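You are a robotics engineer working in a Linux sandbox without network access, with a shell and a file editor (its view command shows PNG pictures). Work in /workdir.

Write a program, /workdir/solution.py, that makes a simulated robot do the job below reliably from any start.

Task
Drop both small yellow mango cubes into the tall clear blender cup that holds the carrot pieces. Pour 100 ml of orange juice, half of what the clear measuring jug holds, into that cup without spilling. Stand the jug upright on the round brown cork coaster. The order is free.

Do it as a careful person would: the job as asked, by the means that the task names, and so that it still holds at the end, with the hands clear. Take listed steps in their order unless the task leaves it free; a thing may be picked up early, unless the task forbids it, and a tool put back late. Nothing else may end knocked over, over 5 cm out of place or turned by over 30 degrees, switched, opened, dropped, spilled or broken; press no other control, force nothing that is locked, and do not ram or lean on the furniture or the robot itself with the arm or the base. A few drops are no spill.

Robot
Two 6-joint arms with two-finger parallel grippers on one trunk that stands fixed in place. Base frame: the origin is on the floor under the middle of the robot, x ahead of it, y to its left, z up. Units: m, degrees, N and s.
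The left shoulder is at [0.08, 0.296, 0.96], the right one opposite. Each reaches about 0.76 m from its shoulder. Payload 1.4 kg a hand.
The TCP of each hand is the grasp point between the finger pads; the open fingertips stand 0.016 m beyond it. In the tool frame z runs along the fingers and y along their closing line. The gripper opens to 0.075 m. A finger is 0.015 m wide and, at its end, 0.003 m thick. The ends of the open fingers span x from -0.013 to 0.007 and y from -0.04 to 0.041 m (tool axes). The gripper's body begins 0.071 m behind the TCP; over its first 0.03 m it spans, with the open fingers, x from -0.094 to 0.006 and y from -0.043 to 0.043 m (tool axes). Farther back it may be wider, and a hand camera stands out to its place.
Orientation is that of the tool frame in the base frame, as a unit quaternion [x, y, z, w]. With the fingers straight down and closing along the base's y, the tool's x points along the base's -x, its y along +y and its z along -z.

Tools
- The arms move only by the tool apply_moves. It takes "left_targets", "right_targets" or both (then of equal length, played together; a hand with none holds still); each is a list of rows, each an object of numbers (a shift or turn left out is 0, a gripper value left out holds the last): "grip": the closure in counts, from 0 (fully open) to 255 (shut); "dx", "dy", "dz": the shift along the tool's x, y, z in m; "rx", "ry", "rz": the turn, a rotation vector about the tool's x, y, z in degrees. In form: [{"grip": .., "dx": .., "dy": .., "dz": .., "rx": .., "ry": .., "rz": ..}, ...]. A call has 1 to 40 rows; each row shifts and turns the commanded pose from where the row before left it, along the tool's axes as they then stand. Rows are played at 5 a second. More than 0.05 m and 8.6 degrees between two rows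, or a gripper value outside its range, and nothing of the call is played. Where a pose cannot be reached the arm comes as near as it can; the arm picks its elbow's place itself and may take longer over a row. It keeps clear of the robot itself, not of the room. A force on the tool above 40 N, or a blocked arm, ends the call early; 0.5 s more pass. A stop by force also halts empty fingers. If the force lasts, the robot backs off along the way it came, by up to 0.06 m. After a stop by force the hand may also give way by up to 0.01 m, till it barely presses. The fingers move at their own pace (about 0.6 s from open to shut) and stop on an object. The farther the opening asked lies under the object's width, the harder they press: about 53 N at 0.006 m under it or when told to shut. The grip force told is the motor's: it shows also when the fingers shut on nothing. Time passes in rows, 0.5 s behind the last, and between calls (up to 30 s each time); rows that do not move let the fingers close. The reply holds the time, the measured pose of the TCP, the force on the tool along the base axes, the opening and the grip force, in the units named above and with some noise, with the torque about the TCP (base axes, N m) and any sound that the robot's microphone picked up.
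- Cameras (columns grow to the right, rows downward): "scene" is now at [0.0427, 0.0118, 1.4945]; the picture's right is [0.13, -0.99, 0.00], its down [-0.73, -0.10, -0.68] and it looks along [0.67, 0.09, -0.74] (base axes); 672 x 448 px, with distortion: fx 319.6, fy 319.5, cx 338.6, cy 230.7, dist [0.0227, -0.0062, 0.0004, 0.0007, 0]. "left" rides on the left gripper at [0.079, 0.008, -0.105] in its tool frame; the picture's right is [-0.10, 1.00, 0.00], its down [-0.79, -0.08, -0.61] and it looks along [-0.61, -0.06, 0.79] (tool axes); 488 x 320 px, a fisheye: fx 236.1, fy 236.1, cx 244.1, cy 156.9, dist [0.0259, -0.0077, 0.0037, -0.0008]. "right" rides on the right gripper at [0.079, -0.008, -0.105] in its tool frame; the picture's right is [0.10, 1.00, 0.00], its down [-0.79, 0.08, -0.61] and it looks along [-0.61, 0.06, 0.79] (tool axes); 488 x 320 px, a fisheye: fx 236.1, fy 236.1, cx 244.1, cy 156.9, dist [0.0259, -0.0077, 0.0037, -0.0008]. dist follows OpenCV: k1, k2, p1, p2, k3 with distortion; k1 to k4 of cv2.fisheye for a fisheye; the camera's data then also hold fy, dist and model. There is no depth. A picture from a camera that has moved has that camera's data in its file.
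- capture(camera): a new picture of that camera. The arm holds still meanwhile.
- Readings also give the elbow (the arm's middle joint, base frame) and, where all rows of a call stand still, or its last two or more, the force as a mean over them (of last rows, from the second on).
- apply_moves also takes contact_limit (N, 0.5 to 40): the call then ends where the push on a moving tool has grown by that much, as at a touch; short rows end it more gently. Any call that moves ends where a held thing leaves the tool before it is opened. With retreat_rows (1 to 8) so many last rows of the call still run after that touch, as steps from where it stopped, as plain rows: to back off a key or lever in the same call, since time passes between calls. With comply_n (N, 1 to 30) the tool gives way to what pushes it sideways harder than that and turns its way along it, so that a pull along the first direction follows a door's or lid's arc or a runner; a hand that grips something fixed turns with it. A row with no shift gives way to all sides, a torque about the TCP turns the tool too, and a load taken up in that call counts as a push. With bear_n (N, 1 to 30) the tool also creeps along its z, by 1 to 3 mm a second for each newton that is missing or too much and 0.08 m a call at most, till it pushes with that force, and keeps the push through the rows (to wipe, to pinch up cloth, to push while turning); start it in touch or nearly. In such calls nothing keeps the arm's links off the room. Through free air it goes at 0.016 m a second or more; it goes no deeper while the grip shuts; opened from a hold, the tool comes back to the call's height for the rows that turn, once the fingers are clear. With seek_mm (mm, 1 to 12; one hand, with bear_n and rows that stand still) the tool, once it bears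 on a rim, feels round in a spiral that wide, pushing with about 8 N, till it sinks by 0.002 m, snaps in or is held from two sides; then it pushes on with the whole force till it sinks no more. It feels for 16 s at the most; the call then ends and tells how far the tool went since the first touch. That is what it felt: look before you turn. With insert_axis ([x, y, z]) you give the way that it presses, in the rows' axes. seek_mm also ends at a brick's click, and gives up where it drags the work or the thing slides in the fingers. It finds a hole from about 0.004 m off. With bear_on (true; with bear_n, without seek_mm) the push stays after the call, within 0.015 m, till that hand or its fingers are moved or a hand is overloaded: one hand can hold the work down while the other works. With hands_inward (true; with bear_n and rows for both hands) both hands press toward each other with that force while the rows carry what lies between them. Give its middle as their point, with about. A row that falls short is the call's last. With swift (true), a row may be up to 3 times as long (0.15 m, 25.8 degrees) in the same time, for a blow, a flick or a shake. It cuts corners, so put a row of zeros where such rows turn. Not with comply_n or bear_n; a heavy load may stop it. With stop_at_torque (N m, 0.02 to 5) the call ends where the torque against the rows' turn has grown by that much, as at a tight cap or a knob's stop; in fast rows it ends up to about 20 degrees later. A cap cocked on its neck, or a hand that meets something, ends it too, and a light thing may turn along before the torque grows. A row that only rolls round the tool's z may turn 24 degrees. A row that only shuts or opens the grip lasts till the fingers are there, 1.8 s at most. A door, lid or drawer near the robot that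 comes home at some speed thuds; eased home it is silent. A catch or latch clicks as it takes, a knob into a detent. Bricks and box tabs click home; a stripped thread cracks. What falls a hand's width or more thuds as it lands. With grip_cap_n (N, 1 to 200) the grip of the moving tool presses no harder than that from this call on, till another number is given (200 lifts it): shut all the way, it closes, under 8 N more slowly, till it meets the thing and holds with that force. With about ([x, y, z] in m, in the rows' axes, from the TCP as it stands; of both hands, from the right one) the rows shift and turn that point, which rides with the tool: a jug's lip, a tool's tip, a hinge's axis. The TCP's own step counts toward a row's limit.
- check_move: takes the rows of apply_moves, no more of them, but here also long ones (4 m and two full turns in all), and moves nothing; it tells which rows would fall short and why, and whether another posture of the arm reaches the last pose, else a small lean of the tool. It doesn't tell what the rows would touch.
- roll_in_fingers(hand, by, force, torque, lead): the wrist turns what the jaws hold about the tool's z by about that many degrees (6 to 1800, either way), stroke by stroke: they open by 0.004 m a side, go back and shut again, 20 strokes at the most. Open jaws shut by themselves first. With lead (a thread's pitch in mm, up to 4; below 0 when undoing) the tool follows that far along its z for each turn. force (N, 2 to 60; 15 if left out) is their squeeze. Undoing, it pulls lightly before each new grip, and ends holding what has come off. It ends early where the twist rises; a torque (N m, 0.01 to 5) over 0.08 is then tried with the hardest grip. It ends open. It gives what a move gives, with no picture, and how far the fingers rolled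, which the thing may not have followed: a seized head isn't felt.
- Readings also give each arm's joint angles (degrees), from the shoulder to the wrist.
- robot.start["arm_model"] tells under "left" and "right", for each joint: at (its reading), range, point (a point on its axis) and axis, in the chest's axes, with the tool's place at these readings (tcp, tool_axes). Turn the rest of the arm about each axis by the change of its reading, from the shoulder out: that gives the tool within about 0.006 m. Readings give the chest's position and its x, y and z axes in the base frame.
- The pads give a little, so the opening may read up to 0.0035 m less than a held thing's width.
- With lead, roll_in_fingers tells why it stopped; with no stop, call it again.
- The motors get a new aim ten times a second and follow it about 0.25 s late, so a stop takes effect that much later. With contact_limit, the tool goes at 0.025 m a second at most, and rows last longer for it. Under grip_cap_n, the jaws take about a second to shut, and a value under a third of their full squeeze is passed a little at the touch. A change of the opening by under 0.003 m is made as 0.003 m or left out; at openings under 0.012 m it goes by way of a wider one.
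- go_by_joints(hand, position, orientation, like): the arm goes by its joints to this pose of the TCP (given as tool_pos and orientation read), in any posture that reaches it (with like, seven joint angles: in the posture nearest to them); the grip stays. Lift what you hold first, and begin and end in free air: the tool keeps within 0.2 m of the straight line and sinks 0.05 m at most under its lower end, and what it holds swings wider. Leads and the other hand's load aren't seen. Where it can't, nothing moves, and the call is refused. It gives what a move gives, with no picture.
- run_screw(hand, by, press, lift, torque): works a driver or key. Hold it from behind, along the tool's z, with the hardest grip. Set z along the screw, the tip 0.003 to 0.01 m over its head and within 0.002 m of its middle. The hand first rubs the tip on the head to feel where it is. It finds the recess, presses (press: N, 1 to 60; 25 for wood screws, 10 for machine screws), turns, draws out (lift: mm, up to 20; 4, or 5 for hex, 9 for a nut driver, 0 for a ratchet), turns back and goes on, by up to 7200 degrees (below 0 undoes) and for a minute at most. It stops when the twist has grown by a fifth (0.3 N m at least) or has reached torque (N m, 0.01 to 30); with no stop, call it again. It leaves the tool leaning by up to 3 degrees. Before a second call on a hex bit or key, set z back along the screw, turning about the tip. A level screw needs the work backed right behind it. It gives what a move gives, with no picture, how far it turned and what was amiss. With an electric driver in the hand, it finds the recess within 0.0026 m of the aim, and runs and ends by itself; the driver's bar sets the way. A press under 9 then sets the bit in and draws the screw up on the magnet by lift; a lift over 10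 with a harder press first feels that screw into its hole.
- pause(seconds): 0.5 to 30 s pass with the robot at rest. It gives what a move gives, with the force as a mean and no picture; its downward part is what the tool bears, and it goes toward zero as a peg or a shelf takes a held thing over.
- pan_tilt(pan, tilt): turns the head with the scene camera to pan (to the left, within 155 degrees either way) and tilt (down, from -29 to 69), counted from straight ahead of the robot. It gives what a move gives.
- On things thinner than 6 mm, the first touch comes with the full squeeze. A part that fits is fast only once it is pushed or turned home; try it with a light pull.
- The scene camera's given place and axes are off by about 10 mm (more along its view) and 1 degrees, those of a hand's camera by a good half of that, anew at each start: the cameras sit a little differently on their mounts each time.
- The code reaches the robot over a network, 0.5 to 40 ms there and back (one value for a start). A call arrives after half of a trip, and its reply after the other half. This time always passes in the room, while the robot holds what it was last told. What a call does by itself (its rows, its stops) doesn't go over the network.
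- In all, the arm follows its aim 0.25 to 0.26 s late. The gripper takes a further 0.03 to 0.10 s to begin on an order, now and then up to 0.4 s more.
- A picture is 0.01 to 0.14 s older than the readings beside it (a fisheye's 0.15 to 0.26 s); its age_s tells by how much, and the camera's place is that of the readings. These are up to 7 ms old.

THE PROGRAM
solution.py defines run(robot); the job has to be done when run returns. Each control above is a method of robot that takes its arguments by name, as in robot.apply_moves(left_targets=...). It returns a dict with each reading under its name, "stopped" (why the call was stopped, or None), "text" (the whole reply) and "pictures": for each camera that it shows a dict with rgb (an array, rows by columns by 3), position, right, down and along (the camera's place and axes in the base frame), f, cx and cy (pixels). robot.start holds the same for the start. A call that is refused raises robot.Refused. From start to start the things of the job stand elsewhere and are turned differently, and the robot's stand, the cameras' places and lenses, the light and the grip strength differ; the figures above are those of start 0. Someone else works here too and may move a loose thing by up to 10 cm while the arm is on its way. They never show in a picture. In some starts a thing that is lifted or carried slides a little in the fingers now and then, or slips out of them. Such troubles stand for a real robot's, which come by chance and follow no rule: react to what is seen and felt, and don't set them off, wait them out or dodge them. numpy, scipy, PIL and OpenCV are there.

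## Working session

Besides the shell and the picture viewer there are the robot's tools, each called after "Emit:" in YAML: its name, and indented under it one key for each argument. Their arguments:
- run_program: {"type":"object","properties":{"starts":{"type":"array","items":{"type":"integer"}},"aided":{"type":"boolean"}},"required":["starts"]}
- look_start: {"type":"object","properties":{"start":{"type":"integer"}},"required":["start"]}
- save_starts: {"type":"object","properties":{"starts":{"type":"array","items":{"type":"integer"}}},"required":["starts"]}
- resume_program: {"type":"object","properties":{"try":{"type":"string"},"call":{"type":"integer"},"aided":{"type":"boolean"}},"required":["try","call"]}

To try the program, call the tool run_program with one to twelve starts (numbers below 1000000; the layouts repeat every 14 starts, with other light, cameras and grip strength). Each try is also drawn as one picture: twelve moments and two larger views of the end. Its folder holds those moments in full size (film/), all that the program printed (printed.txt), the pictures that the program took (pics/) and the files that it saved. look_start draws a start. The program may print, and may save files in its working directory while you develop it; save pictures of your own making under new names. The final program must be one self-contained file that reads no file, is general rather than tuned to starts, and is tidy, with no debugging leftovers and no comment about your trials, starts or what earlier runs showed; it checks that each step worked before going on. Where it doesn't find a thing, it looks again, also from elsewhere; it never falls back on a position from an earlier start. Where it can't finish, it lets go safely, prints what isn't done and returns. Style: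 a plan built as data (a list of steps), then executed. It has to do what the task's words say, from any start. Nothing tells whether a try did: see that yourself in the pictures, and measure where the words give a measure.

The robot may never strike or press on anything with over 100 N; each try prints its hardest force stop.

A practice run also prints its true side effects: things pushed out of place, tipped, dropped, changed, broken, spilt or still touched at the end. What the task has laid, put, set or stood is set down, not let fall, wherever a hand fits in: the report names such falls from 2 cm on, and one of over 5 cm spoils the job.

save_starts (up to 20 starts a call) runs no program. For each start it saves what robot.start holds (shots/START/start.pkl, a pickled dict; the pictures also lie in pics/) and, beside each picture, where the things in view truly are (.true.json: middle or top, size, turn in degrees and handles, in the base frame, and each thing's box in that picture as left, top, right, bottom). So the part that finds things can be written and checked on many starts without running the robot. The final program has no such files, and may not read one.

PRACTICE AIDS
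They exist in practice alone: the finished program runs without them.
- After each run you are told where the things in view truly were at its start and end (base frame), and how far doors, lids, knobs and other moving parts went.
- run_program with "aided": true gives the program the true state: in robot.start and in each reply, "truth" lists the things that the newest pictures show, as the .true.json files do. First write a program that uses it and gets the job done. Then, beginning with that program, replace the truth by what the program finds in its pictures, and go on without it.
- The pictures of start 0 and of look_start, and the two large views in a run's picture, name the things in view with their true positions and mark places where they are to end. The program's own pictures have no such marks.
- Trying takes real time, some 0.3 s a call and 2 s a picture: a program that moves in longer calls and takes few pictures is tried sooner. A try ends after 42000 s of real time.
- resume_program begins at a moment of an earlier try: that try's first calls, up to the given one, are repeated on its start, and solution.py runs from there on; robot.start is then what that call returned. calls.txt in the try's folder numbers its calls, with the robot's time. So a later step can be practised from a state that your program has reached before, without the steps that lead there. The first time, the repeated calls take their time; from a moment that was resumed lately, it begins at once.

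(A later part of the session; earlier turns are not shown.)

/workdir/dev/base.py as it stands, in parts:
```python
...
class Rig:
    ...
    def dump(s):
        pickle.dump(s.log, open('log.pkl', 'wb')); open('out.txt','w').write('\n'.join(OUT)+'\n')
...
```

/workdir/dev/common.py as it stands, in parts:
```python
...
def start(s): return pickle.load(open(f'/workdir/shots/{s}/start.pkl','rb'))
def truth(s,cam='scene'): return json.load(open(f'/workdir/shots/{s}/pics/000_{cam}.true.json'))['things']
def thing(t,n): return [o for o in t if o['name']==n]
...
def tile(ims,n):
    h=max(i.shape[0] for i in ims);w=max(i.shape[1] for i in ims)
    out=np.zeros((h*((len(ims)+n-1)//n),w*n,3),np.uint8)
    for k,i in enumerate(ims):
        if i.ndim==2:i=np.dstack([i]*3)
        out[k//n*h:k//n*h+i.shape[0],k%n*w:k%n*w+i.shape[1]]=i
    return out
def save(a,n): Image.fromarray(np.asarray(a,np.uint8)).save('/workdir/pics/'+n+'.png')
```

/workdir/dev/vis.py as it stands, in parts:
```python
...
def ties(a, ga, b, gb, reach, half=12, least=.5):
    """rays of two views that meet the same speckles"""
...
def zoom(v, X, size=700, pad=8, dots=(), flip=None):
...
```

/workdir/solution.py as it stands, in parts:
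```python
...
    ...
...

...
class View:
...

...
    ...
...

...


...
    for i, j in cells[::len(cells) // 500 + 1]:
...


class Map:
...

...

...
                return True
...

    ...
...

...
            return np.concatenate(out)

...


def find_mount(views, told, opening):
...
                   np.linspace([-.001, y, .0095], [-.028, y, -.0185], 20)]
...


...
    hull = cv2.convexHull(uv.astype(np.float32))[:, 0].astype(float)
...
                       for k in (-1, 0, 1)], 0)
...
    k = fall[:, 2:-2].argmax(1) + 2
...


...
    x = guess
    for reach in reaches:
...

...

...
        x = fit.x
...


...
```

View /workdir/pics/z.png

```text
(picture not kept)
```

```bash
mkdir -p /workdir/dev/parts; cd /workdir/dev/parts; cat > 10_head.py <<'E'
"""Drop the mango cubes into the blender cup, pour in 100 ml of juice, stand the jug on the coaster.

The head camera's picture of the speckled counter serves as a map. Each hand picture is matched to
it, which tells where that hand truly is. All places below are in the frame of that map.
"""
import heapq
import itertools

import cv2
import numpy as np
from numpy.linalg import inv, norm
from scipy import ndimage
from scipy.optimize import least_squares
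from scipy.spatial.transform import Rotation

UP = np.array([0., 0., 1.])
TABLE = .9
BOARD = TABLE + .021
COASTER_R, COASTER_H = .05, .006
CUP_R, CUP_H = .044, .19
JUG_H, JUG_FLOOR = .145, .0037
LIP = np.array([-.068, 0, JUG_H])       # the jug's frame: origin under its middle, x toward the handle
CUBE = .022
POUR_ML = 100


class Trouble(Exception):
    """A step did not work out."""


# ---------------------------------------------------------------- geometry

def rot(v):
    return cv2.Rodrigues(np.asarray(v, float))[0]


def spin(axis, degrees):
    return rot(np.asarray(axis, float) * np.radians(degrees))


def toward(degrees):
    a = np.radians(degrees)
    return np.stack([np.cos(a), np.sin(a), 0 * a], -1)


def bearing(v):
    return np.degrees(np.arctan2(v[1], v[0]))


def wrap(degrees):
    return (degrees + 180) % 360 - 180


def at(p, z):
    return np.array([p[0], p[1], z])


def pose(R, p):
    T = np.eye(4)
    T[:3, :3], T[:3, 3] = R, p
    return T


def aim(heading, pitch):
    """Tool axes with the fingers toward a heading, pitched below level, closing horizontally."""
    return spin(UP, heading) @ spin([0, 1, 0], pitch + 90)


def put(T, X):
    return np.asarray(X) @ T[:3, :3].T + T[:3, 3]


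def shifted(T, d):
    return pose(T[:3, :3], T[:3, 3] + d)


def nudged(T, v):
    return pose(rot(v[3:]) @ T[:3, :3], T[:3, 3] + v[:3])


def gap(A, B):
    """The nudge that takes pose B to pose A."""
    return np.r_[A[:3, 3] - B[:3, 3], Rotation.from_matrix(A[:3, :3] @ B[:3, :3].T).as_rotvec()]


def line(A, B, step=.015, turn=5.):
    """Evenly spaced poses after A, up to B."""
    d = gap(B, A)
    n = int(max(norm(d[:3]) / step, np.degrees(norm(d[3:])) / turn)) + 1
    part = np.arange(1, n + 1)[:, None] / n * d
    out = np.tile(A, (n, 1, 1))
    out[:, :3, :3] = Rotation.from_rotvec(part[:, 3:]).as_matrix() @ A[:3, :3]
    out[:, :3, 3] += part[:, :3]
    return out


def ring(r, z, n=48):
    return r * toward(np.arange(n) * 360 / n) + z * UP


def jug_r(z):
    """The jug's inner radius at a height over its foot."""
    return .0474 + .074 * z


class Kinematics:
    """One arm in closed form. Angles: swing, shoulder, elbow, wrist pitch, wrist yaw, roll."""

    def __init__(self, start, side):
        model, chest = start['arm_model'][side], np.array(start['chest position'])
        point, axis, now = np.array(model['point']) + chest, np.array(model['axis']), np.radians(model['at'])
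        centre = point[5] + axis[5] * (axis[5] @ (point[6] - point[5]))
        self.base = at(point[0], point[1, 2])
        self.out = norm(point[1] - self.base)
        self.links = norm([point[3] - point[1], point[4] - point[3], centre - point[4]], axis=1)
        self.crook = np.arccos((point[4, 2] - point[3, 2]) / self.links[1]) - now[1] - now[3]
        self.wrist = np.array(model['tool_axes']) @ (centre - model['tcp'] - chest)
        limits = np.radians(model['range'])
        limits[0] = np.sort(limits[0] * axis[0, 2])
        limits[5] -= np.pi / 2
        self.low, self.high = limits[[0, 1, 3, 4, 5, 6]].T

    def solve(self, T):
        """Joint angles for tool poses, and the degrees left to the nearest limit."""
        R, (upper, fore, link) = T[..., :3, :3], self.links
        W = T[..., :3, 3] + R @ self.wrist - self.base
        swing = np.arctan2(W[..., 1], W[..., 0])
        c, s = np.cos(swing)[..., None], np.sin(swing)[..., None]
        ahead, left = c * R[..., 0, :] + s * R[..., 1, :], c * R[..., 1, :] - s * R[..., 0, :]
        lean = np.arctan2(-R[..., 2, 2], ahead[..., 2]) + np.pi / 2
        r = np.hypot(W[..., 0], W[..., 1]) - self.out - link * np.sin(lean)
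        z = W[..., 2] - link * np.cos(lean)
        bend = np.arccos(np.clip((r * r + z * z - upper ** 2 - fore ** 2) / (2 * upper * fore), -1, 1))
        shoulder = np.arctan2(r, z) - np.arctan2(fore * np.sin(bend), upper + fore * np.cos(bend))
        elbow = bend - self.crook
        q = np.stack([swing, shoulder, elbow, lean - shoulder - elbow, np.arcsin(np.clip(left[..., 2], -1, 1)),
                      np.arctan2(left[..., 0], left[..., 1])], -1)
        room = np.degrees(np.minimum(q - self.low, self.high - q).min(-1))
        return q, np.minimum(room, np.degrees(bend) - 15)

    def tool(self, q):
        Z, lean = rot(UP * q[0]), np.array([q[1], q[1] + q[2] + self.crook, q[1] + q[2] + q[3]])
        W = self.base + Z @ [self.out + self.links @ np.sin(lean), 0, self.links @ np.cos(lean)]
        R = Z @ rot([0, lean[2], 0]) @ rot([-q[4], 0, 0]) @ rot(UP * q[5])
        return pose(R, W - R @ self.wrist)

    def forearm(self, q):
        """Points from the elbow to the wrist."""
        a, b = q[..., 1, None], q[..., 1, None] + q[..., 2, None] + self.crook
        run = np.linspace(0, self.links[1], 4)
        r = self.out + self.links[0] * np.sin(a) + run * np.sin(b)
        z = self.links[0] * np.cos(a) + run * np.cos(b)
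        return self.base + np.stack([r * np.cos(q[..., 0, None]), r * np.sin(q[..., 0, None]), z], -1)

    def jacobian(self, T):
        q = self.solve(T)[0]
        here = self.tool(q)
        return np.array([gap(self.tool(q + d), here) for d in 1e-4 * np.eye(6)]).T / 1e-4


E
cat > 20_view.py <<'E'
# ---------------------------------------------------------------- pictures and the map

CELL = .002
GRID = np.stack(np.broadcast_arrays(np.arange(.24, 1.1, CELL)[:, None], np.arange(-.8, .9, CELL), TABLE), -1)


def blur(image, sigma):
    return cv2.GaussianBlur(image, (0, 0), sigma)


def sample(image, uv):
    uv = np.asarray(uv, np.float32)
    out = cv2.remap(image, uv.reshape(-1, uv.shape[-2], 2), None, cv2.INTER_LINEAR)
    return out.reshape(uv.shape[:-1] + image.shape[2:])


def hit(T, rays, z=TABLE):
    d = rays @ T[:3, :3].T
    return T[:3, 3] + d * ((z - T[2, 3]) / np.minimum(d[:, 2], -1e-3))[:, None]


class View:
    """A picture with its lens, the camera pose that was told, and the pose T that was found."""

    def __init__(self, picture):
        self.rgb = np.asarray(picture['rgb'], np.float32)
        self.fisheye = picture.get('model') == 'fisheye'
        self.f = np.array([picture['f'], picture.get('fy', picture['f'])])
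        self.c = np.array([picture['cx'], picture['cy']])
        self.dist = np.array(picture.get('dist', np.zeros(5)), float)
        axes = np.array([picture['right'], picture['down'], picture['along']]).T
        self.told = pose(Rotation.from_matrix(axes).as_matrix(), picture['position'])
        self.T = self.told.copy()
        self.ties = None
        soft = blur(self.rgb, 1.5)
        grey = np.ptp(soft, axis=2) / (soft.max(2) + 20) < .27
        self.dark = ndimage.binary_opening((soft.max(2) < 72) & grey, np.ones((9, 9)))
        self.stone = ndimage.binary_erosion(grey & ~self.dark, np.ones((5, 5))).astype(np.float32)
        cast = self.rgb[self.stone > 0].sum(0) + 1
        self.rgb = self.rgb * (cast.mean() / cast)

    def pixels(self, X, T=None):
        T, d = self.T if T is None else T, self.dist
        x, y, z = np.moveaxis((np.asarray(X) - T[:3, 3]) @ T[:3, :3], -1, 0)
        if self.fisheye:
            r = np.hypot(x, y) + 1e-9
            a = np.minimum(np.arctan2(r, z), 1.5)
            k = a * np.polyval([*d[::-1], 1], a * a) / r
            return np.stack([x * k, y * k], -1) * self.f + self.c
        z = np.maximum(z, .5 * np.hypot(x, y) + 1e-9)
        x, y = x / z, y / z
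        b = x * x + y * y
        k = np.polyval([d[4], d[1], d[0], 1], b) + 2 * (d[2] * y + d[3] * x)
        return np.stack([x * k + d[3] * b, y * k + d[2] * b], -1) * self.f + self.c

    def rays(self, uv):
        K = np.array([[self.f[0], 0, self.c[0]], [0, self.f[1], self.c[1]], [0, 0, 1]])
        flat = (cv2.fisheye if self.fisheye else cv2).undistortPoints(
            np.asarray(uv, float).reshape(-1, 1, 2), K, self.dist).reshape(-1, 2)
        d = np.c_[flat, np.ones(len(flat))]
        return d / norm(d, axis=1)[:, None]

    def plan(self, image, z=TABLE):
        """An image of this view as seen from above, for things at height z."""
        return sample(image, self.pixels(GRID + (z - TABLE) * UP))

    def grain(self):
        """The counter's speckles as seen from above, and where they show."""
        uv, d = self.pixels(GRID), GRID - self.T[:3, 3]
        sharp = (d * d).sum(-1) < -.009 * d[..., 2] * self.f[0]
        seen = ((sample(self.stone, uv) > .9) & sharp).astype(np.float32)
        g = sample(self.rgb.mean(2), uv) * seen
        g = (blur(g, 1.1) / (blur(seen, 1.1) + 1e-4) - blur(g, 4) / (blur(seen, 4) + 1e-4)) * seen
        return g / np.sqrt(blur(g * g, 8) + 4), seen


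def peak_offset(before, top, after):
    return .5 * (after - before) / np.maximum(2 * top - before - after, 1e-9)


def match_grain(ours, theirs, reach, least, half=12):
    """Pairs of counter points at which two plans show the same speckles."""
    size = 2 * half + 1
    cells = np.argwhere(cv2.blur(ours[1] * theirs[1], (size, size))[::6, ::6] > .8) * 6
    A, B, pairs = np.pad(ours[0], half), np.pad(theirs[0], reach + half), []
    for i, j in cells[::len(cells) // 500 + 1]:
        patch, area = A[i:i + size, j:j + size], B[i:i + size + 2 * reach, j:j + size + 2 * reach]
        score = cv2.matchTemplate(area, patch, cv2.TM_CCORR)
        _, top, _, (x, y) = cv2.minMaxLoc(score)
        if top > least * norm(patch) * norm(area[y:y + size, x:x + size]) and 0 < min(x, y) and max(x, y) < 2 * reach:
            move = [y + peak_offset(*score[y - 1:y + 2, x]) - reach, x + peak_offset(*score[y, x - 1:x + 2]) - reach, 0]
            pairs.append([GRID[i, j], GRID[i, j] + CELL * np.array(move)])
    return np.array(pairs).reshape(-1, 2, 3)


class Map:
    """The counter as one picture shows it."""

    def __init__(self, view):
        self.view, self.grain = view, view.grain()

    def locate(self, view):
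        """Correct a view's pose by its speckles; False, with the pose left as it was, if too few agree."""
        guess = view.T
        side = np.cross(UP, guess[:3, 2])
        for rise, nod in (0, 0), (0, .05), (0, -.05), (-.012, 0), (.012, 0), (0, .1), (0, -.1):
            view.T = nudged(guess, np.r_[rise * UP, nod * side / norm(side)])
            if all(self._refine(view, guess, reach) for reach in (20, 8, 3, 2)):
                return True
        view.T, view.ties = guess, None
        return False

    def _refine(self, view, guess, reach):
        pairs = match_grain(view.grain(), self.grain, reach, .45 if reach > 3 else .55)
        if len(pairs) >= 12 and reach > 3:
            pairs = pairs[cv2.findHomography(pairs[:, 0, :2], pairs[:, 1, :2], cv2.RANSAC, .003)[1].ravel() > 0]
        if len(pairs) < 12:
            return False
        rays, spread = view.rays(view.pixels(pairs[:, 0])), np.repeat([.0075, .035], 3)

        def misfit(x):
            d = put(inv(nudged(guess, x)), pairs[:, 1])
            far = norm(d, axis=1)[:, None]
            return np.r_[((d - rays * far) / (.0004 + .001 * far)).ravel(), x / spread]

        fit = least_squares(misfit, gap(view.T, guess), loss='cauchy', f_scale=2, x_scale=spread)
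        good = norm(fit.fun[:-6].reshape(-1, 3), axis=1) < 2.5
        view.T = nudged(guess, fit.x)
        view.ties = rays[good], self.view.rays(self.view.pixels(pairs[:, 1]))[good]
        return reach > 3 or good.sum() > max(40, .6 * len(good))

    def level(self, views):
        """Correct the map's own camera pose, so that all views agree on one flat counter."""
        views = [v for v in views if v.ties]
        noise = [.001 + .0004 / norm(hit(self.view.T, v.ties[1]) - v.T[:3, 3], axis=1)[:, None] for v in views]

        def misfit(x):
            eye, out = nudged(self.view.told, x[:6]), [x[:6] / np.repeat([.008, .012], 3)]
            for v, y, sigma in zip(views, x[6:].reshape(-1, 6), noise):
                d = put(inv(nudged(v.told, y)), hit(eye, v.ties[1]))
                out += [((d / norm(d, axis=1)[:, None] - v.ties[0]) / sigma).ravel(), y / np.repeat([.008, .05], 3)]
            return np.concatenate(out)

        fit = least_squares(misfit, np.concatenate([gap(v.T, v.told) for v in [self.view] + views]))
        for v, y in zip([self.view] + views, fit.x.reshape(-1, 6)):
            v.T = nudged(v.told, y)
        self.grain = self.view.grain()


def find_mount(views, told, opening):
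    """A hand camera's pose in the tool frame, from the outline of the open fingers."""
    points, outward = [], []
    for side in 1, -1:
        y = side * opening / 2
        points += [np.linspace([.0065, y + side * .0075, -.005], [.0065, y + side * .0225, -.047], 20),
                   np.linspace([-.001, y, .0095], [-.028, y, -.0185], 20)]
        outward += [[0, side, 0]] * 20 + [[0, -side, 0]] * 20
    points, outward, shift = np.concatenate(points), np.array(outward), np.zeros(3)
    light = np.mean([np.log(np.clip(v.rgb.max(2), 30, 130)) for v in views], 0)
    for step, n in (.002, 9), (.001, 3), (.0003, 4):
        grid = np.mgrid[-n:n + 1, -n:n + 1, -n:n + 1].reshape(3, -1).T * [step, step, 2 * step]
        tries, image = shift + grid @ told[:3, :3].T, blur(light, max(.6, step * 1000))
        outside, inside = (sample(image, views[0].pixels(points + k * outward - tries[:, None], told))
                           for k in (max(step, .0006), -max(step, .0006)))
        shift = tries[(outside - inside).mean(1).argmax()]
    return shifted(told, shift)


def find_edges(image, uv, reach, least, n=80):
    """Where an image falls off near the outline of these pixels: the points and their outward normals."""
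    hull = cv2.convexHull(uv.astype(np.float32))[:, 0].astype(float)
    side = np.roll(hull, -1, 0) - hull
    run = np.r_[0, np.cumsum(norm(side, axis=1))]
    along = (np.arange(n) + .5) * run[-1] / n
    i = np.searchsorted(run, along) - 1
    tangent = side[i] / norm(side[i], axis=1)[:, None]
    point, normal = hull[i] + tangent * (along - run[i])[:, None], tangent[:, ::-1] * [1, -1]
    out = np.arange(-reach - 1, reach + 1.01, .5)
    profile = np.mean([sample(image, (point + k * tangent)[:, None] + normal[:, None] * out[:, None])
                       for k in (-1, 0, 1)], 0)
    fall = -2 * ndimage.gaussian_filter1d(profile, 2, axis=1, order=1, mode='nearest')
    k = fall[:, 2:-2].argmax(1) + 2
    before, top, after = (fall[np.arange(n), k + j] for j in (-1, 0, 1))
    edge = point + normal * (out[k] + .5 * peak_offset(before, top, after))[:, None]
    ok = (top > least) & (top >= before) & (top >= after)
    ok &= (edge > 3).all(1) & (edge < np.array(image.shape[::-1]) - 4).all(1)
    return edge[ok], normal[ok]


def fit_outline(sights, shape, guess, spread, reaches=(8, 4, 2.5), least=4):
    """Fit a convex shape to its outline in (view, image) pairs: its parameters, and the share of outline seen."""
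    guess, spread = np.array(guess, float), np.array(spread, float)
    x = guess
    for reach in reaches:
        seen = [find_edges(image, view.pixels(shape(x)), reach, least) for view, image in sights]

        def misfit(y):
            X = shape(y)
            off = [(view.pixels(X) @ n.T).max(0) - (e * n).sum(1) for (view, _), (e, n) in zip(sights, seen)]
            return np.concatenate(off + [.3 * (y - guess) / spread])

        fit = least_squares(misfit, x, loss='cauchy', f_scale=reach / 5, x_scale=spread)
        x = fit.x
    return x, (np.abs(fit.fun[:-len(x)]) < 1).sum() / 80 / len(sights)


E
cat > 40_arm.py <<'E'
# ---------------------------------------------------------------- the arms

class Arm:
    """One arm: takes poses in the map's frame and allows for how far it truly lies from its readings."""

    def __init__(self, job, side):
        self.job, self.side, self.kin = job, side, Kinematics(job.reading, side)
        self.sign = 1 if side == 'left' else -1
        self.command = self.read()
        self.mount = self.told_mount = inv(self.command) @ View(job.reading['pictures'][side]).told
        self.bias = np.zeros(12)        # six joint offsets, then a shift and a turn of the tool
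        self.doubt = np.diag(np.repeat([.035, .008, .012], [6, 3, 3]) ** 2)
        self.jug = None                 # the jug's pose in the tool frame while this hand has it

    def sense(self, name):
        return np.array(self.job.reading[f'{self.side}_{name}'])

    def read(self):
        return pose(Rotation.from_quat(self.sense('orientation')).as_matrix(), self.sense('tool_pos'))

    def _effect(self, T):
        return np.c_[self.kin.jacobian(T), np.eye(6)]

    def where(self):
        T = self.read()
        return nudged(T, self._effect(T) @ self.bias)

    def as_read(self, T):
        return nudged(T, -self._effect(nudged(T, -self._effect(T) @ self.bias)) @ self.bias)

    def snap(self):
        view = View(self.job.robot.capture(camera=self.side)['pictures'][self.side])
        view.read = view.told @ inv(self.told_mount)
        return view

    def place(self, view):
        """Give a picture of this hand its true pose, as far as the map shows it."""
        view.told = view.read @ self.mount
        view.T = nudged(view.read, self._effect(view.read) @ self.bias) @ self.mount
        return self.job.map.locate(view)

    def learn(self, view):
        """Update the bias from a located picture (a Kalman step)."""
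        H = self._effect(view.read)
        P = self.doubt + np.diag(np.repeat([.007, .001, .002], [6, 3, 3]) ** 2)
        gain = P @ H.T @ inv(H @ P @ H.T + np.diag(np.repeat([.0003, .001], 3) ** 2))
        self.bias = self.bias + gain @ (gap(view.T @ inv(self.mount), view.read) - H @ self.bias)
        self.doubt = P - gain @ H @ P

    def look(self):
        view = self.snap()
        if self.place(view):
            self.learn(view)
        return view

    def _send(self, rows, **options):
        reply = self.job.robot.apply_moves(**{f'{self.side}_targets': rows}, **options)
        self.job.reading = reply
        return reply

    def drive(self, commands, **options):
        """Play commanded poses, one a row. False if the arm was stopped or fell short."""
        for i in range(0, len(commands), 40):
            rows = []
            for T in commands[i:i + 40]:
                d = gap(inv(self.command) @ T, np.eye(4))
                rows.append(dict(zip(('dx', 'dy', 'dz', 'rx', 'ry', 'rz'), np.r_[d[:3], np.degrees(d[3:])].tolist())))
                self.command = T
            reply = self._send(rows, **options)
            if reply['stopped'] or 'out of reach' in reply['text']:
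                self.command = self.read()
                return False
        return True

    def follow(self, poses, step=.03, turn=7., **options):
        """Go through these poses in straight lines."""
        marks = [self.command] + [self.as_read(T) for T in poses]
        rows = np.concatenate([line(A, B, step, turn) for A, B in zip(marks, marks[1:])])
        return self.drive(rows, **options)

    def settle(self, T, within=.0012):
        """Push on against the joints' friction and sag until the tool is at T."""
        want = self.as_read(T)
        for _ in range(4):
            off = gap(want, self.read())
            if norm(off[:3]) < within and norm(off[3:]) < 8 * within:
                break
            self.drive(line(self.command, nudged(self.command, .8 * off), .005, 2))

    def grip(self, opening, force=200):
        self._send([{'grip': round(255 * (1 - opening / .075))}, {}], grip_cap_n=force)
        return float(self.sense('opening'))


E
cat > ../hooks.py <<'E'

# ---- development hooks
import pickle, traceback
OUT, SEEN = [], []
np.set_printoptions(precision=1, suppress=True, linewidth=200)
U6 = np.array([1e3] * 3 + [57.3] * 3)
def say(*a): OUT.append(' '.join(f'{x:.4g}' if isinstance(x, (float, np.floating)) else str(x) for x in a))
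def things(r, name): return [o for o in r.get('truth') or [] if o['name'] == name]
class Spy:
    def __init__(s, robot): s._r = robot; s.start = robot.start; s.Refused = robot.Refused; s.n = 0; s.last = robot.start
    def __getattr__(s, name):
        def call(**kw):
            r = getattr(s._r, name)(**kw); s.n += 1; s.last = r
            if r['stopped'] or 'out of reach' in r['text'] or 'sound' in r['text'] or 'heard' in r['text']:
                say('  #%d' % s.n, r['stopped'], [l for l in r['text'].split('\n') if 'reach' in l or 'sound' in l or 'heard' in l])
            return r
        return call
_vi = View.__init__
def _view(self, p):
    _vi(self, p); self.raw = p; self.call = SPY.n; self.truth = SPY.last.get('truth'); self.tag = ''; SEEN.append(self)
View.__init__ = _view
def dev(fn):
    def run(robot):
        global SPY
        SPY = Spy(robot)
        try: fn(SPY)
        except Exception: say(traceback.format_exc()); print(OUT[-1][-600:])
        pickle.dump([{k: x for k, x in v.__dict__.items() if k not in ('rgb', 'stone', 'dark')} for v in SEEN], open('views.pkl', 'wb'))
        open('out.txt', 'w').write('\n'.join(OUT) + '\n')
    return run
E
cat > ../e2.py <<'E'
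class Job:
    def __init__(s, robot):
        s.robot, s.reading = robot, robot.start
        s.arms = [Arm(s, h) for h in ('left', 'right')]
        shots = []
        for a in s.arms:
            vs = [a.snap()]
            T = a.read()
            if T[2, 3] < 1: a.follow([pose(aim(0, 85), [.28, T[1, 3], 1.02])])
            a.follow([pose(aim(0, 65), [.25, a.sign * .42, 1.1])]); vs.append(a.snap())
            a.follow([pose(aim(a.sign * 40, 58), a.kin.base + .28 * toward(a.sign * 55) + .16 * UP)]); vs.append(a.snap())
            a.mount = find_mount(vs, a.told_mount, .075); shots += [(a, v) for v in vs]
        robot.pan_tilt(pan=0, tilt=48)
        s.map = Map(View(robot.capture(camera='scene')['pictures']['scene']))
        for a, v in shots: a.place(v)
        s.map.level([v for a, v in shots])
        for a, v in shots:
            if v.ties: a.learn(v)
            say(a.side, v.ties and len(v.ties[0]), gap(v.T, v.told) * U6)
warm = lambda v: (v, v.rgb[..., 0] - v.rgb[..., 2])
def jug_grasp(az, side, pitch, depth=.012):
    z = .145 - depth
    return pose(spin(toward(az + 90), 4.2) @ aim(az - 90 * side, pitch), toward(az) * (jug_r(z) + .001) + z * UP)
def jug_pouring(cup, way, tilt, high=.02, back=.015):
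    R = spin(toward(way + 90), tilt) @ spin(UP, way + 180)
    away = back + np.interp(tilt, [0, 30, 55], [.06, .03, 0])
    lip = np.r_[cup[:2], 1.09 + high + np.interp(tilt, [0, 40, 65], [0, .02, 0])] - toward(way) * away
    return pose(R, lip - R @ LIP)
@dev
def run(robot):
    job = Job(robot); L, R = job.arms
    def look(a, tag):
        w = a.where(); v = a.look(); v.tag = tag; v.jug = L.jug is not None and L.where() @ L.jug
        j = things(robot.last, 'measuring jug')
        say('#%d' % robot.n, tag, a.side, v.ties and len(v.ties[0]), 'surprise', gap(a.where(), w) * U6, 'lag', gap(a.read(), a.command) * U6, a.sense('opening'), j and (j[0]['centre'], j[0]['yaw'], j[0]['tilt']))
        return v
    j = things(robot.start, 'measuring jug')[0]; yaw = j['yaw']
    c = np.array(j['centre']) - .0185 * toward(yaw)
    sh = lambda x: np.r_[ring(jug_r(JUG_FLOOR), JUG_FLOOR), ring(jug_r(x[2]), x[2])] + [x[0], x[1], TABLE]
    x, q = fit_outline([warm(job.map.view)], sh, [*c[:2], .03], [.02] * 3); say('jug', x * 1e3, q, c * 1e3)
    cup = np.array(things(robot.start, 'blender cup')[0]['centre'])[:2] + x[:2] - c[:2]
    J = pose(spin(UP, yaw), at(x, TABLE)); G = jug_grasp(30, 1, 30); T = J @ G
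    R.grip(0); R.follow([pose(aim(10, 50), [.3, -.35, 1.12]), pose(aim(35, 35), [cup[0] - .12, cup[1] - .2, 1.12])])
    L.grip(.04)
    L.follow([pose(aim(0, 50), [.3, .38, 1.13]), shifted(T, .06 * UP)]); v = look(L, 'above')
    L.follow([shifted(T, .04 * UP)]); L.settle(shifted(T, .04 * UP)); look(L, 'above2')
    L.follow([T], step=.01); L.settle(T); look(L, 'at'); say(gap(L.where(), T) * U6)
    L.grip(0); look(L, 'shut'); say(gap(L.where(), T) * U6, L.sense('finger_force'))
    L.jug = inv(L.where()) @ J; G = inv(L.jug)
    L.follow([shifted(J @ G, .05 * UP)], step=.01); look(L, 'lifted'); look(R, 'lifted')
    ways = np.arange(-180, 0, 5)
    rm = L.kin.solve(np.array([[jug_pouring(cup, w, t) @ G for t in (0, 30, 55, 70, 82)] for w in ways]))[1].min(1); way = ways[rm.argmax()]; say(way, rm.max())
    t0 = 0
    for t in (0, 30, 55, 60, 63, 66, 68, 70, 72, 74, 55, 0):
        L.follow([jug_pouring(cup, way, u) @ G for u in np.linspace(t0, t, 2 + abs(t - t0) // 8)[1:]], step=.015, turn=3 if abs(t - t0) > 10 else .5); t0 = t
        job.reading = robot.pause(seconds=1)
        look(L, 'tilt%d' % t); say('    tilt by hand', np.degrees(np.arccos((L.where() @ L.jug)[2, 2]))); look(R, 'tilt%d' % t)
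        v = View(robot.capture(camera='scene')['pictures']['scene']); v.T = job.map.view.T; v.tag = 'tilt%d' % t
    say(things(robot.last, 'measuring jug'), things(robot.last, 'blender cup'))
E
cd ..; cat parts/10* parts/20* parts/40* hooks.py e2.py > ../solution.py
```

```text
(no output)
```

Emit:
run_program:
  starts: [2]
  aided: true

```text
start 2: the program ran to its end; ended at 100 s after 89 calls; force stops 0; side effects: spilled 74 ml or g; jug is still touched; something was spilt; picture: runs/004_start2/film.png
truly, at the start (base frame, m): mango piece middle [0.603, -0.109, 0.933], turned 162.0 degrees; blender cup middle [0.53, -0.001, 0.995], turned -90.0 degrees; mango piece middle [0.652, -0.312, 0.932], turned 12.0 degrees; measuring jug middle [0.511, 0.273, 0.972], turned 75.0 degrees; coaster middle [0.355, -0.218, 0.903], turned 92.0 degrees; top island utensil unit drawer middle [0.552, 0.33, 0.78], slid to 0.0 (shut 0.0, open 0.475); carrot piece middle [0.521, 0.004, 0.938], turned -39.0 degrees; carrot piece middle [0.548, 0.01, 0.964], turned 22.0 degrees; carrot piece middle [0.523, -0.007, 0.961], turned -5.0 degrees; carrot piece middle [0.523, -0.014, 0.985], turned 64.0 degrees; carrot piece middle [0.522, -0.001, 0.915], turned 5.0 degrees; carrot piece middle [0.544, 0.003, 0.914], turned 5.0 degrees; carrot piece middle [0.542, -0.016, 0.941], turned 12.0 degrees; mango middle [0.729, 0.352, 0.926], turned -21.0 degrees
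truly, at the end (base frame, m): mango piece middle [0.603, -0.109, 0.933], turned 162.0 degrees; blender cup middle [0.526, -0.021, 0.998], turned -90.0 degrees; mango piece middle [0.652, -0.312, 0.932], turned 12.0 degrees; measuring jug middle [0.601, 0.134, 1.013], turned 47.0 degrees; coaster middle [0.355, -0.218, 0.903], turned 92.0 degrees; carrot piece middle [0.546, -0.004, 0.97], turned 21.0 degrees; carrot piece middle [0.519, -0.004, 0.943], turned -37.0 degrees; carrot piece middle [0.519, -0.031, 0.984], turned 64.0 degrees; carrot piece middle [0.521, -0.02, 0.962], turned -5.0 degrees; carrot piece middle [0.541, -0.024, 0.943], turned 16.0 degrees; carrot piece middle [0.521, -0.004, 0.919], turned 7.0 degrees; mango middle [0.729, 0.352, 0.926], turned -21.0 degrees; carrot middle [0.819, 0.066, 0.914], turned 164.0 degrees; carrot end middle [0.807, 0.028, 0.91], turned -93.0 degrees; carrot middle [0.823, -0.015, 0.912], turned -160.0 degrees; top island utensil unit drawer middle [0.552, 0.33, 0.78], slid to 0.0 (shut 0.0, open 0.475)
truly, parts that move: top island utensil unit drawer slides from 0 (shut) to 475 (open) mm: 0 at the start, 0 to 0 on the way, 0 at the end; second island utensil unit drawer slides from 0 (shut) to 475 (open) mm: 0 at the start, 0 to 0 on the way, 0 at the end
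```

```bash
cd /workdir; cut -c1-200 runs/004_start2/out.txt | grep -v "right.*surprise" | head -50; cd dev; cat > lab.py <<'E'
import glob,pickle,json,time,sys
for f in sorted(glob.glob('/workdir/dev/parts/*.py')): exec(compile(open(f).read(),f,'exec'))
from common import tile,save,start,truth,thing
from vis import zoom
np.set_printoptions(precision=1,suppress=True,linewidth=170)
U6=np.array([1e3]*3+[57.3]*3)
def views(run):
    out=[]
    for d in pickle.load(open(glob.glob(f'/workdir/runs/{run}/views.pkl')[-1],'rb')):
        v=View(d['raw']);v.__dict__.update(d);out.append(v)
    return out
def show(v,k=1):
    im=np.clip(v.rgb,0,255).astype(np.uint8);im=np.ascontiguousarray(im[::-1,::-1] if v.fisheye else cv2.resize(im,(480,320),interpolation=cv2.INTER_AREA))
    if k!=1: im=cv2.resize(im,None,fx=k,fy=k,interpolation=cv2.INTER_AREA)
    cv2.putText(im,f'{v.call} {v.tag}',(3,12),0,.4,(0,255,0));return im
E
python3 -c "
from lab import *
V=views('004_start2')
ims=[show(v) for v in V if v.tag in('at','shut')]+[show([v for v in V if v.tag=='lifted'][0])]
for t in ('tilt55','tilt66','tilt74'):
    a,b,c=[v for v in V if v.tag==t][:3];ims+=[show(a),show(b),zoom(c,[[.53,.25,1.25],[.53,-.15,.9]],400)[:320]]
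save(tile(ims,3),'z')"
```

```text
left 281 [-3.3  0.5 -6.8  0.3 -2.3  0.4]
left 303 [-2.6  3.8 -4.1  0.8 -1.7  0.7]
left 239 [-5.9  7.6 -4.7  0.8 -1.7  0.3]
right 297 [ 2.5 -0.2  2.  -1.5  0.9  0.1]
right 378 [ 0.5 -0.1  3.5 -1.5  1.5 -0.4]
right 368 [ 0.2 -2.2  1.8 -0.   1.3 -0.1]
jug [505.5 260.9  31.3] 0.95 [506.2 255.1 972. ]
#17 above left 245 surprise [-0.5  1.1  6.8  0.3  0.   0.4] lag [-1.5  1.8  0.6  0.1  0.4 -0.3] 0.04 ([0.511, 0.273, 0.972], 75.0, 0)
#20 above2 left 262 surprise [ 0.5  0.6 -0.8  0.   0.1  0. ] lag [ 0.8  2.1 -0.2  0.1  0.8  0.1] 0.04 ([0.511, 0.273, 0.972], 75.0, 0)
#23 at left 404 surprise [-0.3 -0.4  0.3  0.  -0.   0. ] lag [ 0.3  1.7 -0.7  0.   0.3 -0.1] 0.04 ([0.511, 0.273, 0.972], 75.0, 0)
[-0.2  0.2 -0.1  0.1  0.2 -0.1]
#25 shut left 398 surprise [-0.1 -0.4 -0.1 -0.  -0.  -0.1] lag [ 1.3 -0.7  0.4 -0.2 -0.2 -0.3] 0.0062 ([0.506, 0.268, 0.974], 66.0, 3)
[ 0.7 -2.6  1.  -0.1 -0.4 -0.4] 58.3
#27 lifted left 315 surprise [ 0.2  0.6 -1.3  0.2  0.1 -0. ] lag [-13.2   1.2 -26.8   0.8   5.7  -0.3] 0.0062 ([0.487, 0.27, 0.994], 66.0, 5)
-125 35.11
#32 tilt0 left 290 surprise [ 1.4 -1.7  1.1  0.4  0.1  0.2] lag [-10.1   7.9 -27.4   2.4   5.    0.4] 0.0062 ([0.6, 0.137, 1.011], 47.0, 5)
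    tilt by hand 5.806
#37 tilt30 left None surprise [0. 0. 0. 0. 0. 0.] lag [ -2.1   1.8 -44.6   2.9   7.7  -0.3] 0.0062 ([0.599, 0.128, 1.054], 41.0, 27)
    tilt by hand 28.88
#42 tilt55 left None surprise [0. 0. 0. 0. 0. 0.] lag [  5.6  -3.2 -38.7   3.2   6.   -0.3] 0.0062 ([0.592, 0.097, 1.099], 32.0, 53)
    tilt by hand 54.37
#47 tilt60 left 58 surprise [-4.  -3.2  4.4  0.4 -0.4 -0.3] lag [  5.8  -2.6 -38.2   3.    5.8   0. ] 0.0062 ([0.591, 0.095, 1.104], 30.0, 58)
    tilt by hand 59.83
#52 tilt63 left 59 surprise [ 0.8  0.1 -0.5 -0.1 -0.1 -0.1] lag [  4.2  -1.7 -33.8   2.6   5.4   0.1] 0.0062 ([0.593, 0.097, 1.107], 29.0, 60)
    tilt by hand 62.09
#57 tilt66 left None surprise [0. 0. 0. 0. 0. 0.] lag [  3.5  -0.2 -28.4   2.2   4.6   0.6] 0.0062 ([0.591, 0.097, 1.117], 28.0, 63)
    tilt by hand 65.24
#62 tilt68 left None surprise [0. 0. 0. 0. 0. 0.] lag [  3.5   1.3 -28.7   1.9   4.7   0.9] 0.0062 ([0.59, 0.097, 1.12], 27.0, 65)
    tilt by hand 66.92
#67 tilt70 left None surprise [0. 0. 0. 0. 0. 0.] lag [  3.7   2.  -28.7   2.1   4.9   0.8] 0.0062 ([0.589, 0.096, 1.123], 24.0, 67)
    tilt by hand 68.95
#72 tilt72 left None surprise [0. 0. 0. 0. 0. 0.] lag [  3.8   2.9 -23.8   1.6   4.4   1.1] 0.0062 ([0.589, 0.096, 1.131], 24.0, 69)
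    tilt by hand 70.84
#77 tilt74 left None surprise [0. 0. 0. 0. 0. 0.] lag [  4.2   3.5 -20.5   1.4   3.7   1.3] 0.0062 ([0.589, 0.094, 1.138], 22.0, 71)
    tilt by hand 73.01
#82 tilt55 left None surprise [0. 0. 0. 0. 0. 0.] lag [  3.3  -3.6 -38.7   3.1   4.8   0.1] 0.0062 ([0.593, 0.097, 1.096], 34.0, 53)
    tilt by hand 54.87
#87 tilt0 left 295 surprise [ 0.7  0.8 -3.2 -0.3  0.7  0.4] lag [ -9.4   3.2 -21.7   2.    4.    0.1] 0.0062 ([0.601, 0.134, 1.013], 47.0, 4)
    tilt by hand 5.018
[{'name': 'measuring jug', 'centre': [0.601, 0.134, 1.013], 'size': [0.173, 0.12, 0.145], 'yaw': 47.0, 'tilt': 4, 'foot_top_z': [0.933, 1.093], 'handles': [[0.656, 0.193, 1.015]]}] [{'name': 'blender 
```

View /workdir/pics/z.png

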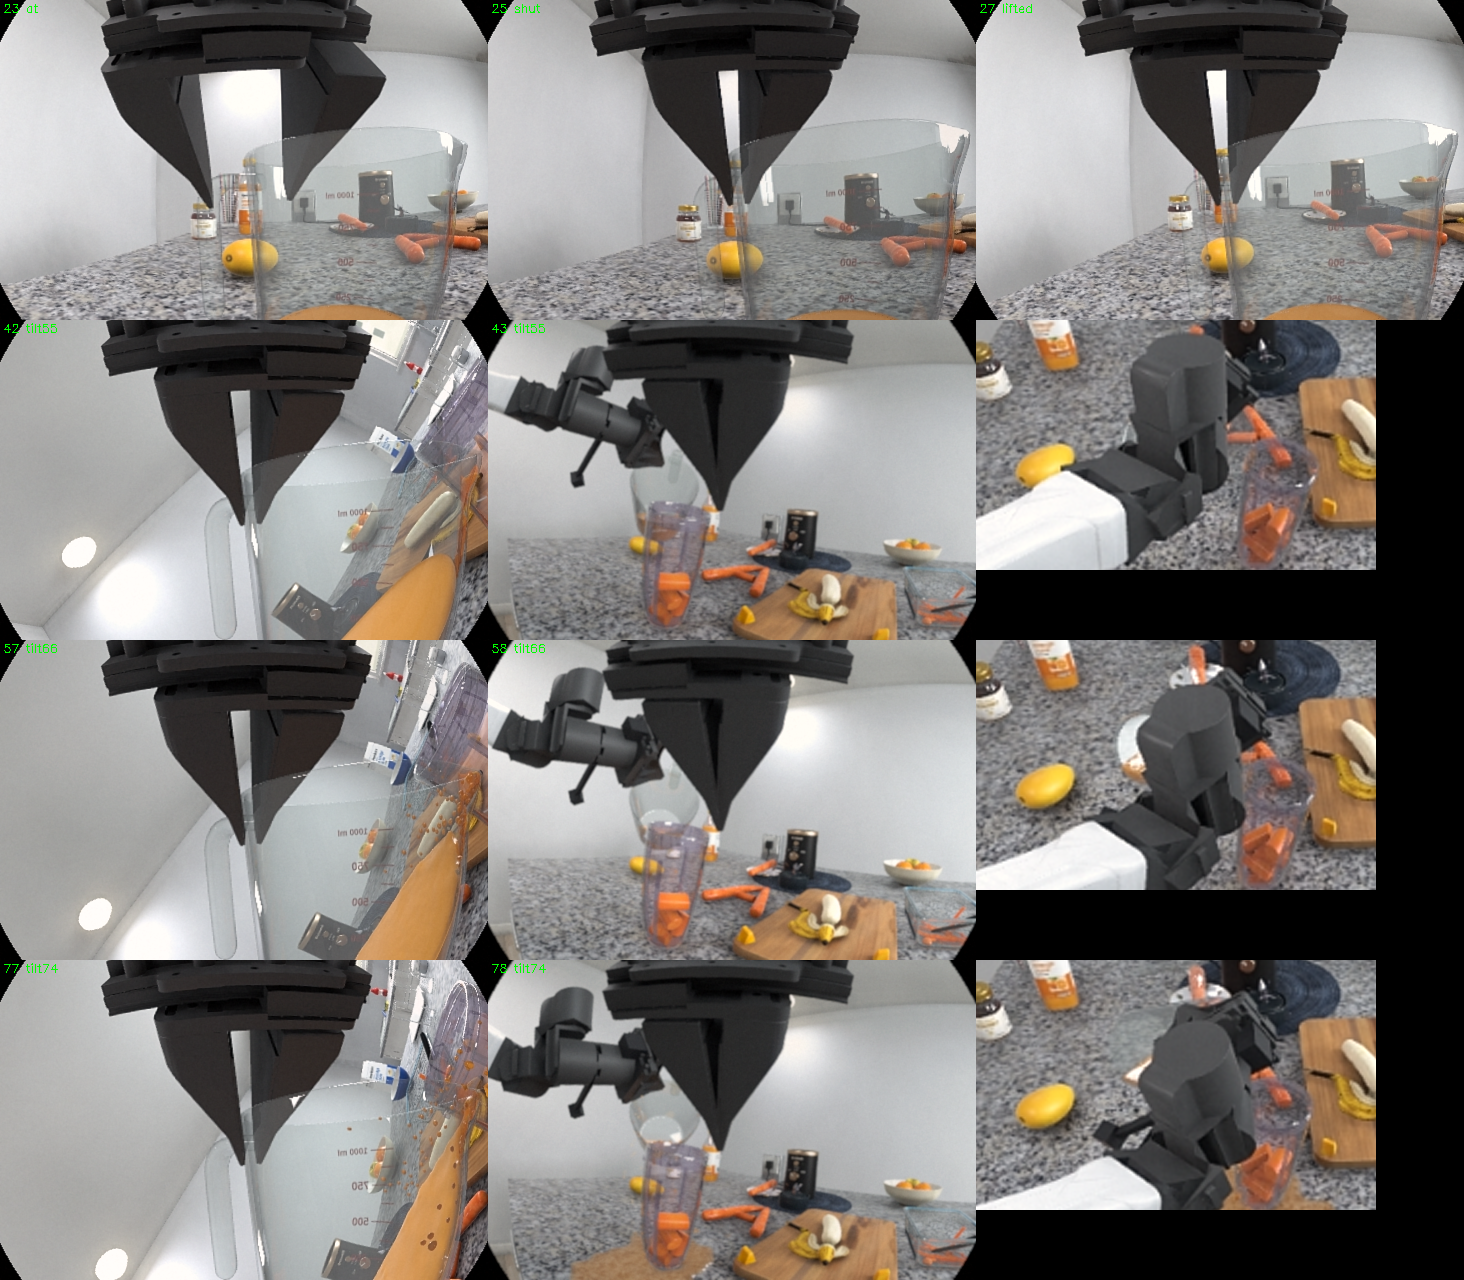

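```bash
cd /workdir/dev; cat > t6.py <<'E'
from lab import *
import re
V=views('004_start2');k=Kinematics(start(2),'left')
for l in open('../runs/004_start2/out.txt'):
    m=re.match(r'#(\d+) (\S+) left.*lag \[(.*?)\]',l)
    if m:
        v=[v for v in V if v.call==int(m[1])][0];lag=np.array(m[3].split(),float)/U6
        q=k.solve(v.read)[0];qc=k.solve(nudged(v.read,-lag))[0]
        j=thing(v.truth,'measuring jug')[0];c=np.array(j['centre']);h=np.array(j['handles'][0]);c=c-(h-c)*.3
        F=np.array([0,0,-1.]);tau=k.jacobian(v.read).T@np.r_[F,np.cross(c-v.read[:3,3],F)]
        print(m[2],np.degrees(q),np.degrees(q-qc),tau*100)
ims=[]
for s in (1,4,7,9,10,13):
    v=View(start(s)['pictures']['scene']);r,g,b=np.moveaxis(blur(v.rgb,.7),2,0);L=(r+g+b)/3+20
    u=v.pixels([[.6,.05,.9]])[0].astype(int);sl=np.s_[u[1]-80:u[1]+90,u[0]-120:u[0]+125]
    ims+=[cv2.resize(np.clip(128+((r+b)/2-g)/L*1500,0,255).astype(np.uint8)[sl],None,fx=2,fy=2)]
for v in [V[1],V[4],[v for v in V if v.tag=='lifted'][1]]:
    r,g,b=np.moveaxis(blur(v.rgb,.7),2,0);L=(r+g+b)/3+20;ims+=[np.clip(128+((r+b)/2-g)/L*1500,0,255).astype(np.uint8)[::-1,::-1]]
save(tile(ims,3),'z')
for s in range(0,20,2):
    v=View(start(s)['pictures']['scene']);o=[]
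    w=v.rgb[...,0]-v.rgb[...,2]
    for n in ('measuring jug','coaster','mango piece','blender cup'):
        t=thing(truth(s),n)[0];c=np.array(t['centre'])
        if n=='measuring jug': c=at(c-.0185*toward(t['yaw']),.92)
        if n=='blender cup': c[2]=.95
        u=v.pixels([c])[0].astype(int);P=v.rgb[u[1]-9:u[1]+10,u[0]-9:u[0]+10].reshape(-1,3);sc=P[:,1]-P[:,2] if n=='mango piece' else P[:,0]-P[:,2]
        o.append(np.median(P[np.argsort(-sc)[:25 if n=='mango piece' else 150]],0).astype(int))
    print(s,*o)
E
python3 t6.py
```

```text
above [ -1.4  -3.9  99.5  27.2  11.9 -11.3] [ 0.4 -0.1 -0.3  0.7 -0.5  0.5] [ 0.  42.6 44.4 19.4  2.2  6. ]
above2 [ -1.6  -3.9 105.8  21.   11.8 -11.7] [ 0.3  0.7 -1.1  1.2 -0.1  0.2] [-0.  42.6 44.4 19.2  2.1  5.8]
at [ -1.7  -3.9 115.1  11.4  11.9 -11.7] [ 0.4  0.2 -0.2  0.3 -0.4  0.2] [-0.  42.6 44.4 19.4  2.   5.8]
shut [ -1.9  -4.  115.3  10.7  11.8 -11.7] [ 0.1  0.1 -0.1 -0.3 -0.4  0. ] [-0.  41.8 43.6 18.6  2.1  5.8]
lifted [ -2.   -3.6 105.8  25.5  12.  -11.1] [-0.   0.7  1.7  3.2  0.1  0.7] [-0.  39.9 41.5 16.3  2.3  5.1]
tilt0 [-13.4  28.4  63.   35.3   5.2  -7. ] [0.2 0.5 1.8 3.  0.8 0.9] [ 0.  53.1 40.5 15.9  3.3  5.3]
tilt30 [-24.7  21.5  71.2  22.   24.9  14.8] [ 0.3  2.5  0.3  5.5 -0.8 -0.4] [-0.  53.3 43.6 18.8 -2.1  1. ]
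tilt55 [-36.   17.5  85.7  -7.2  39.2  42. ] [ 0.3  2.3  0.3  5.  -0.6 -1.2] [ 0.  52.4 44.4 19.2 -1.4 -3. ]
tilt60 [-37.4  17.4  89.2 -14.9  40.5  48.3] [ 0.3  2.   0.6  4.8 -0.2 -1.5] [ 0.  52.1 44.2 19.  -0.5 -3.8]
tilt63 [-37.6  17.4  91.  -19.   40.6  51.5] [ 0.2  1.5  0.6  4.8 -0.  -1.6] [ 0.  52.1 44.2 19.   0.1 -4.1]
tilt66 [-38.5  17.4  92.3 -23.6  41.7  55.8] [ 0.2  1.2  0.6  4.2  0.6 -1.5] [-0.  51.7 43.8 18.7  1.1 -4.6]
tilt68 [-38.9  17.4  93.2 -26.   41.9  58.1] [ 0.2  1.   0.7  4.4  0.9 -1.8] [ 0.  51.5 43.6 18.6  1.5 -4.8]
tilt70 [-39.2  17.6  94.  -28.5  41.8  60.8] [ 0.3  0.7  0.9  4.7  0.7 -1.8] [ 0.  51.4 43.4 18.4  2.  -5.1]
tilt72 [-39.7  17.7  94.4 -31.2  42.   63.5] [ 0.4  0.6  0.4  4.7  1.  -1.9] [ 0.  51.3 43.2 18.3  2.7 -5.4]
tilt74 [-40.1  18.1  94.9 -34.6  42.   66.5] [ 0.4  0.6  0.3  3.7  1.2 -1.4] [-0.  51.3 43.1 18.2  3.5 -5.6]
tilt55 [-35.9  17.7  86.9  -9.3  39.8  42.1] [-0.1  2.   1.9  2.1  0.2 -0.4] [-0.  52.6 44.5 19.3 -1.3 -2.7]
tilt0 [-13.   28.   63.7  34.4   4.6  -7.5] [-0.2  0.3  1.6  2.4  0.8  0.7] [ 0.  53.2 40.9 16.2  3.6  5.7]
0 [170 122  71] [175 136  93] [197 153  44] [199 109  57]
2 [189 135  74] [196 156 109] [217 142  18] [182  97  53]
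4 [194 146  96] [186 148 102] [209 143   6] [172  96  61]
6 [177 121  61] [173 135  91] [211 143  23] [145  75  36]
8 [202 142  73] [197 156 109] [195 130  17] [170  89  49]
10 [178 126  70] [209 168 119] [231 161  34] [190 101  58]
12 [194 138  79] [194 152 103] [245 187  57] [174  90  47]
14 [156 108  58] [169 133  91] [189 124   6] [154  80  41]
16 [175 120  58] [174 137  94] [195 128  16] [155  81  47]
18 [200 147  91] [207 164 115] [213 145   5] [170  92  54]
```

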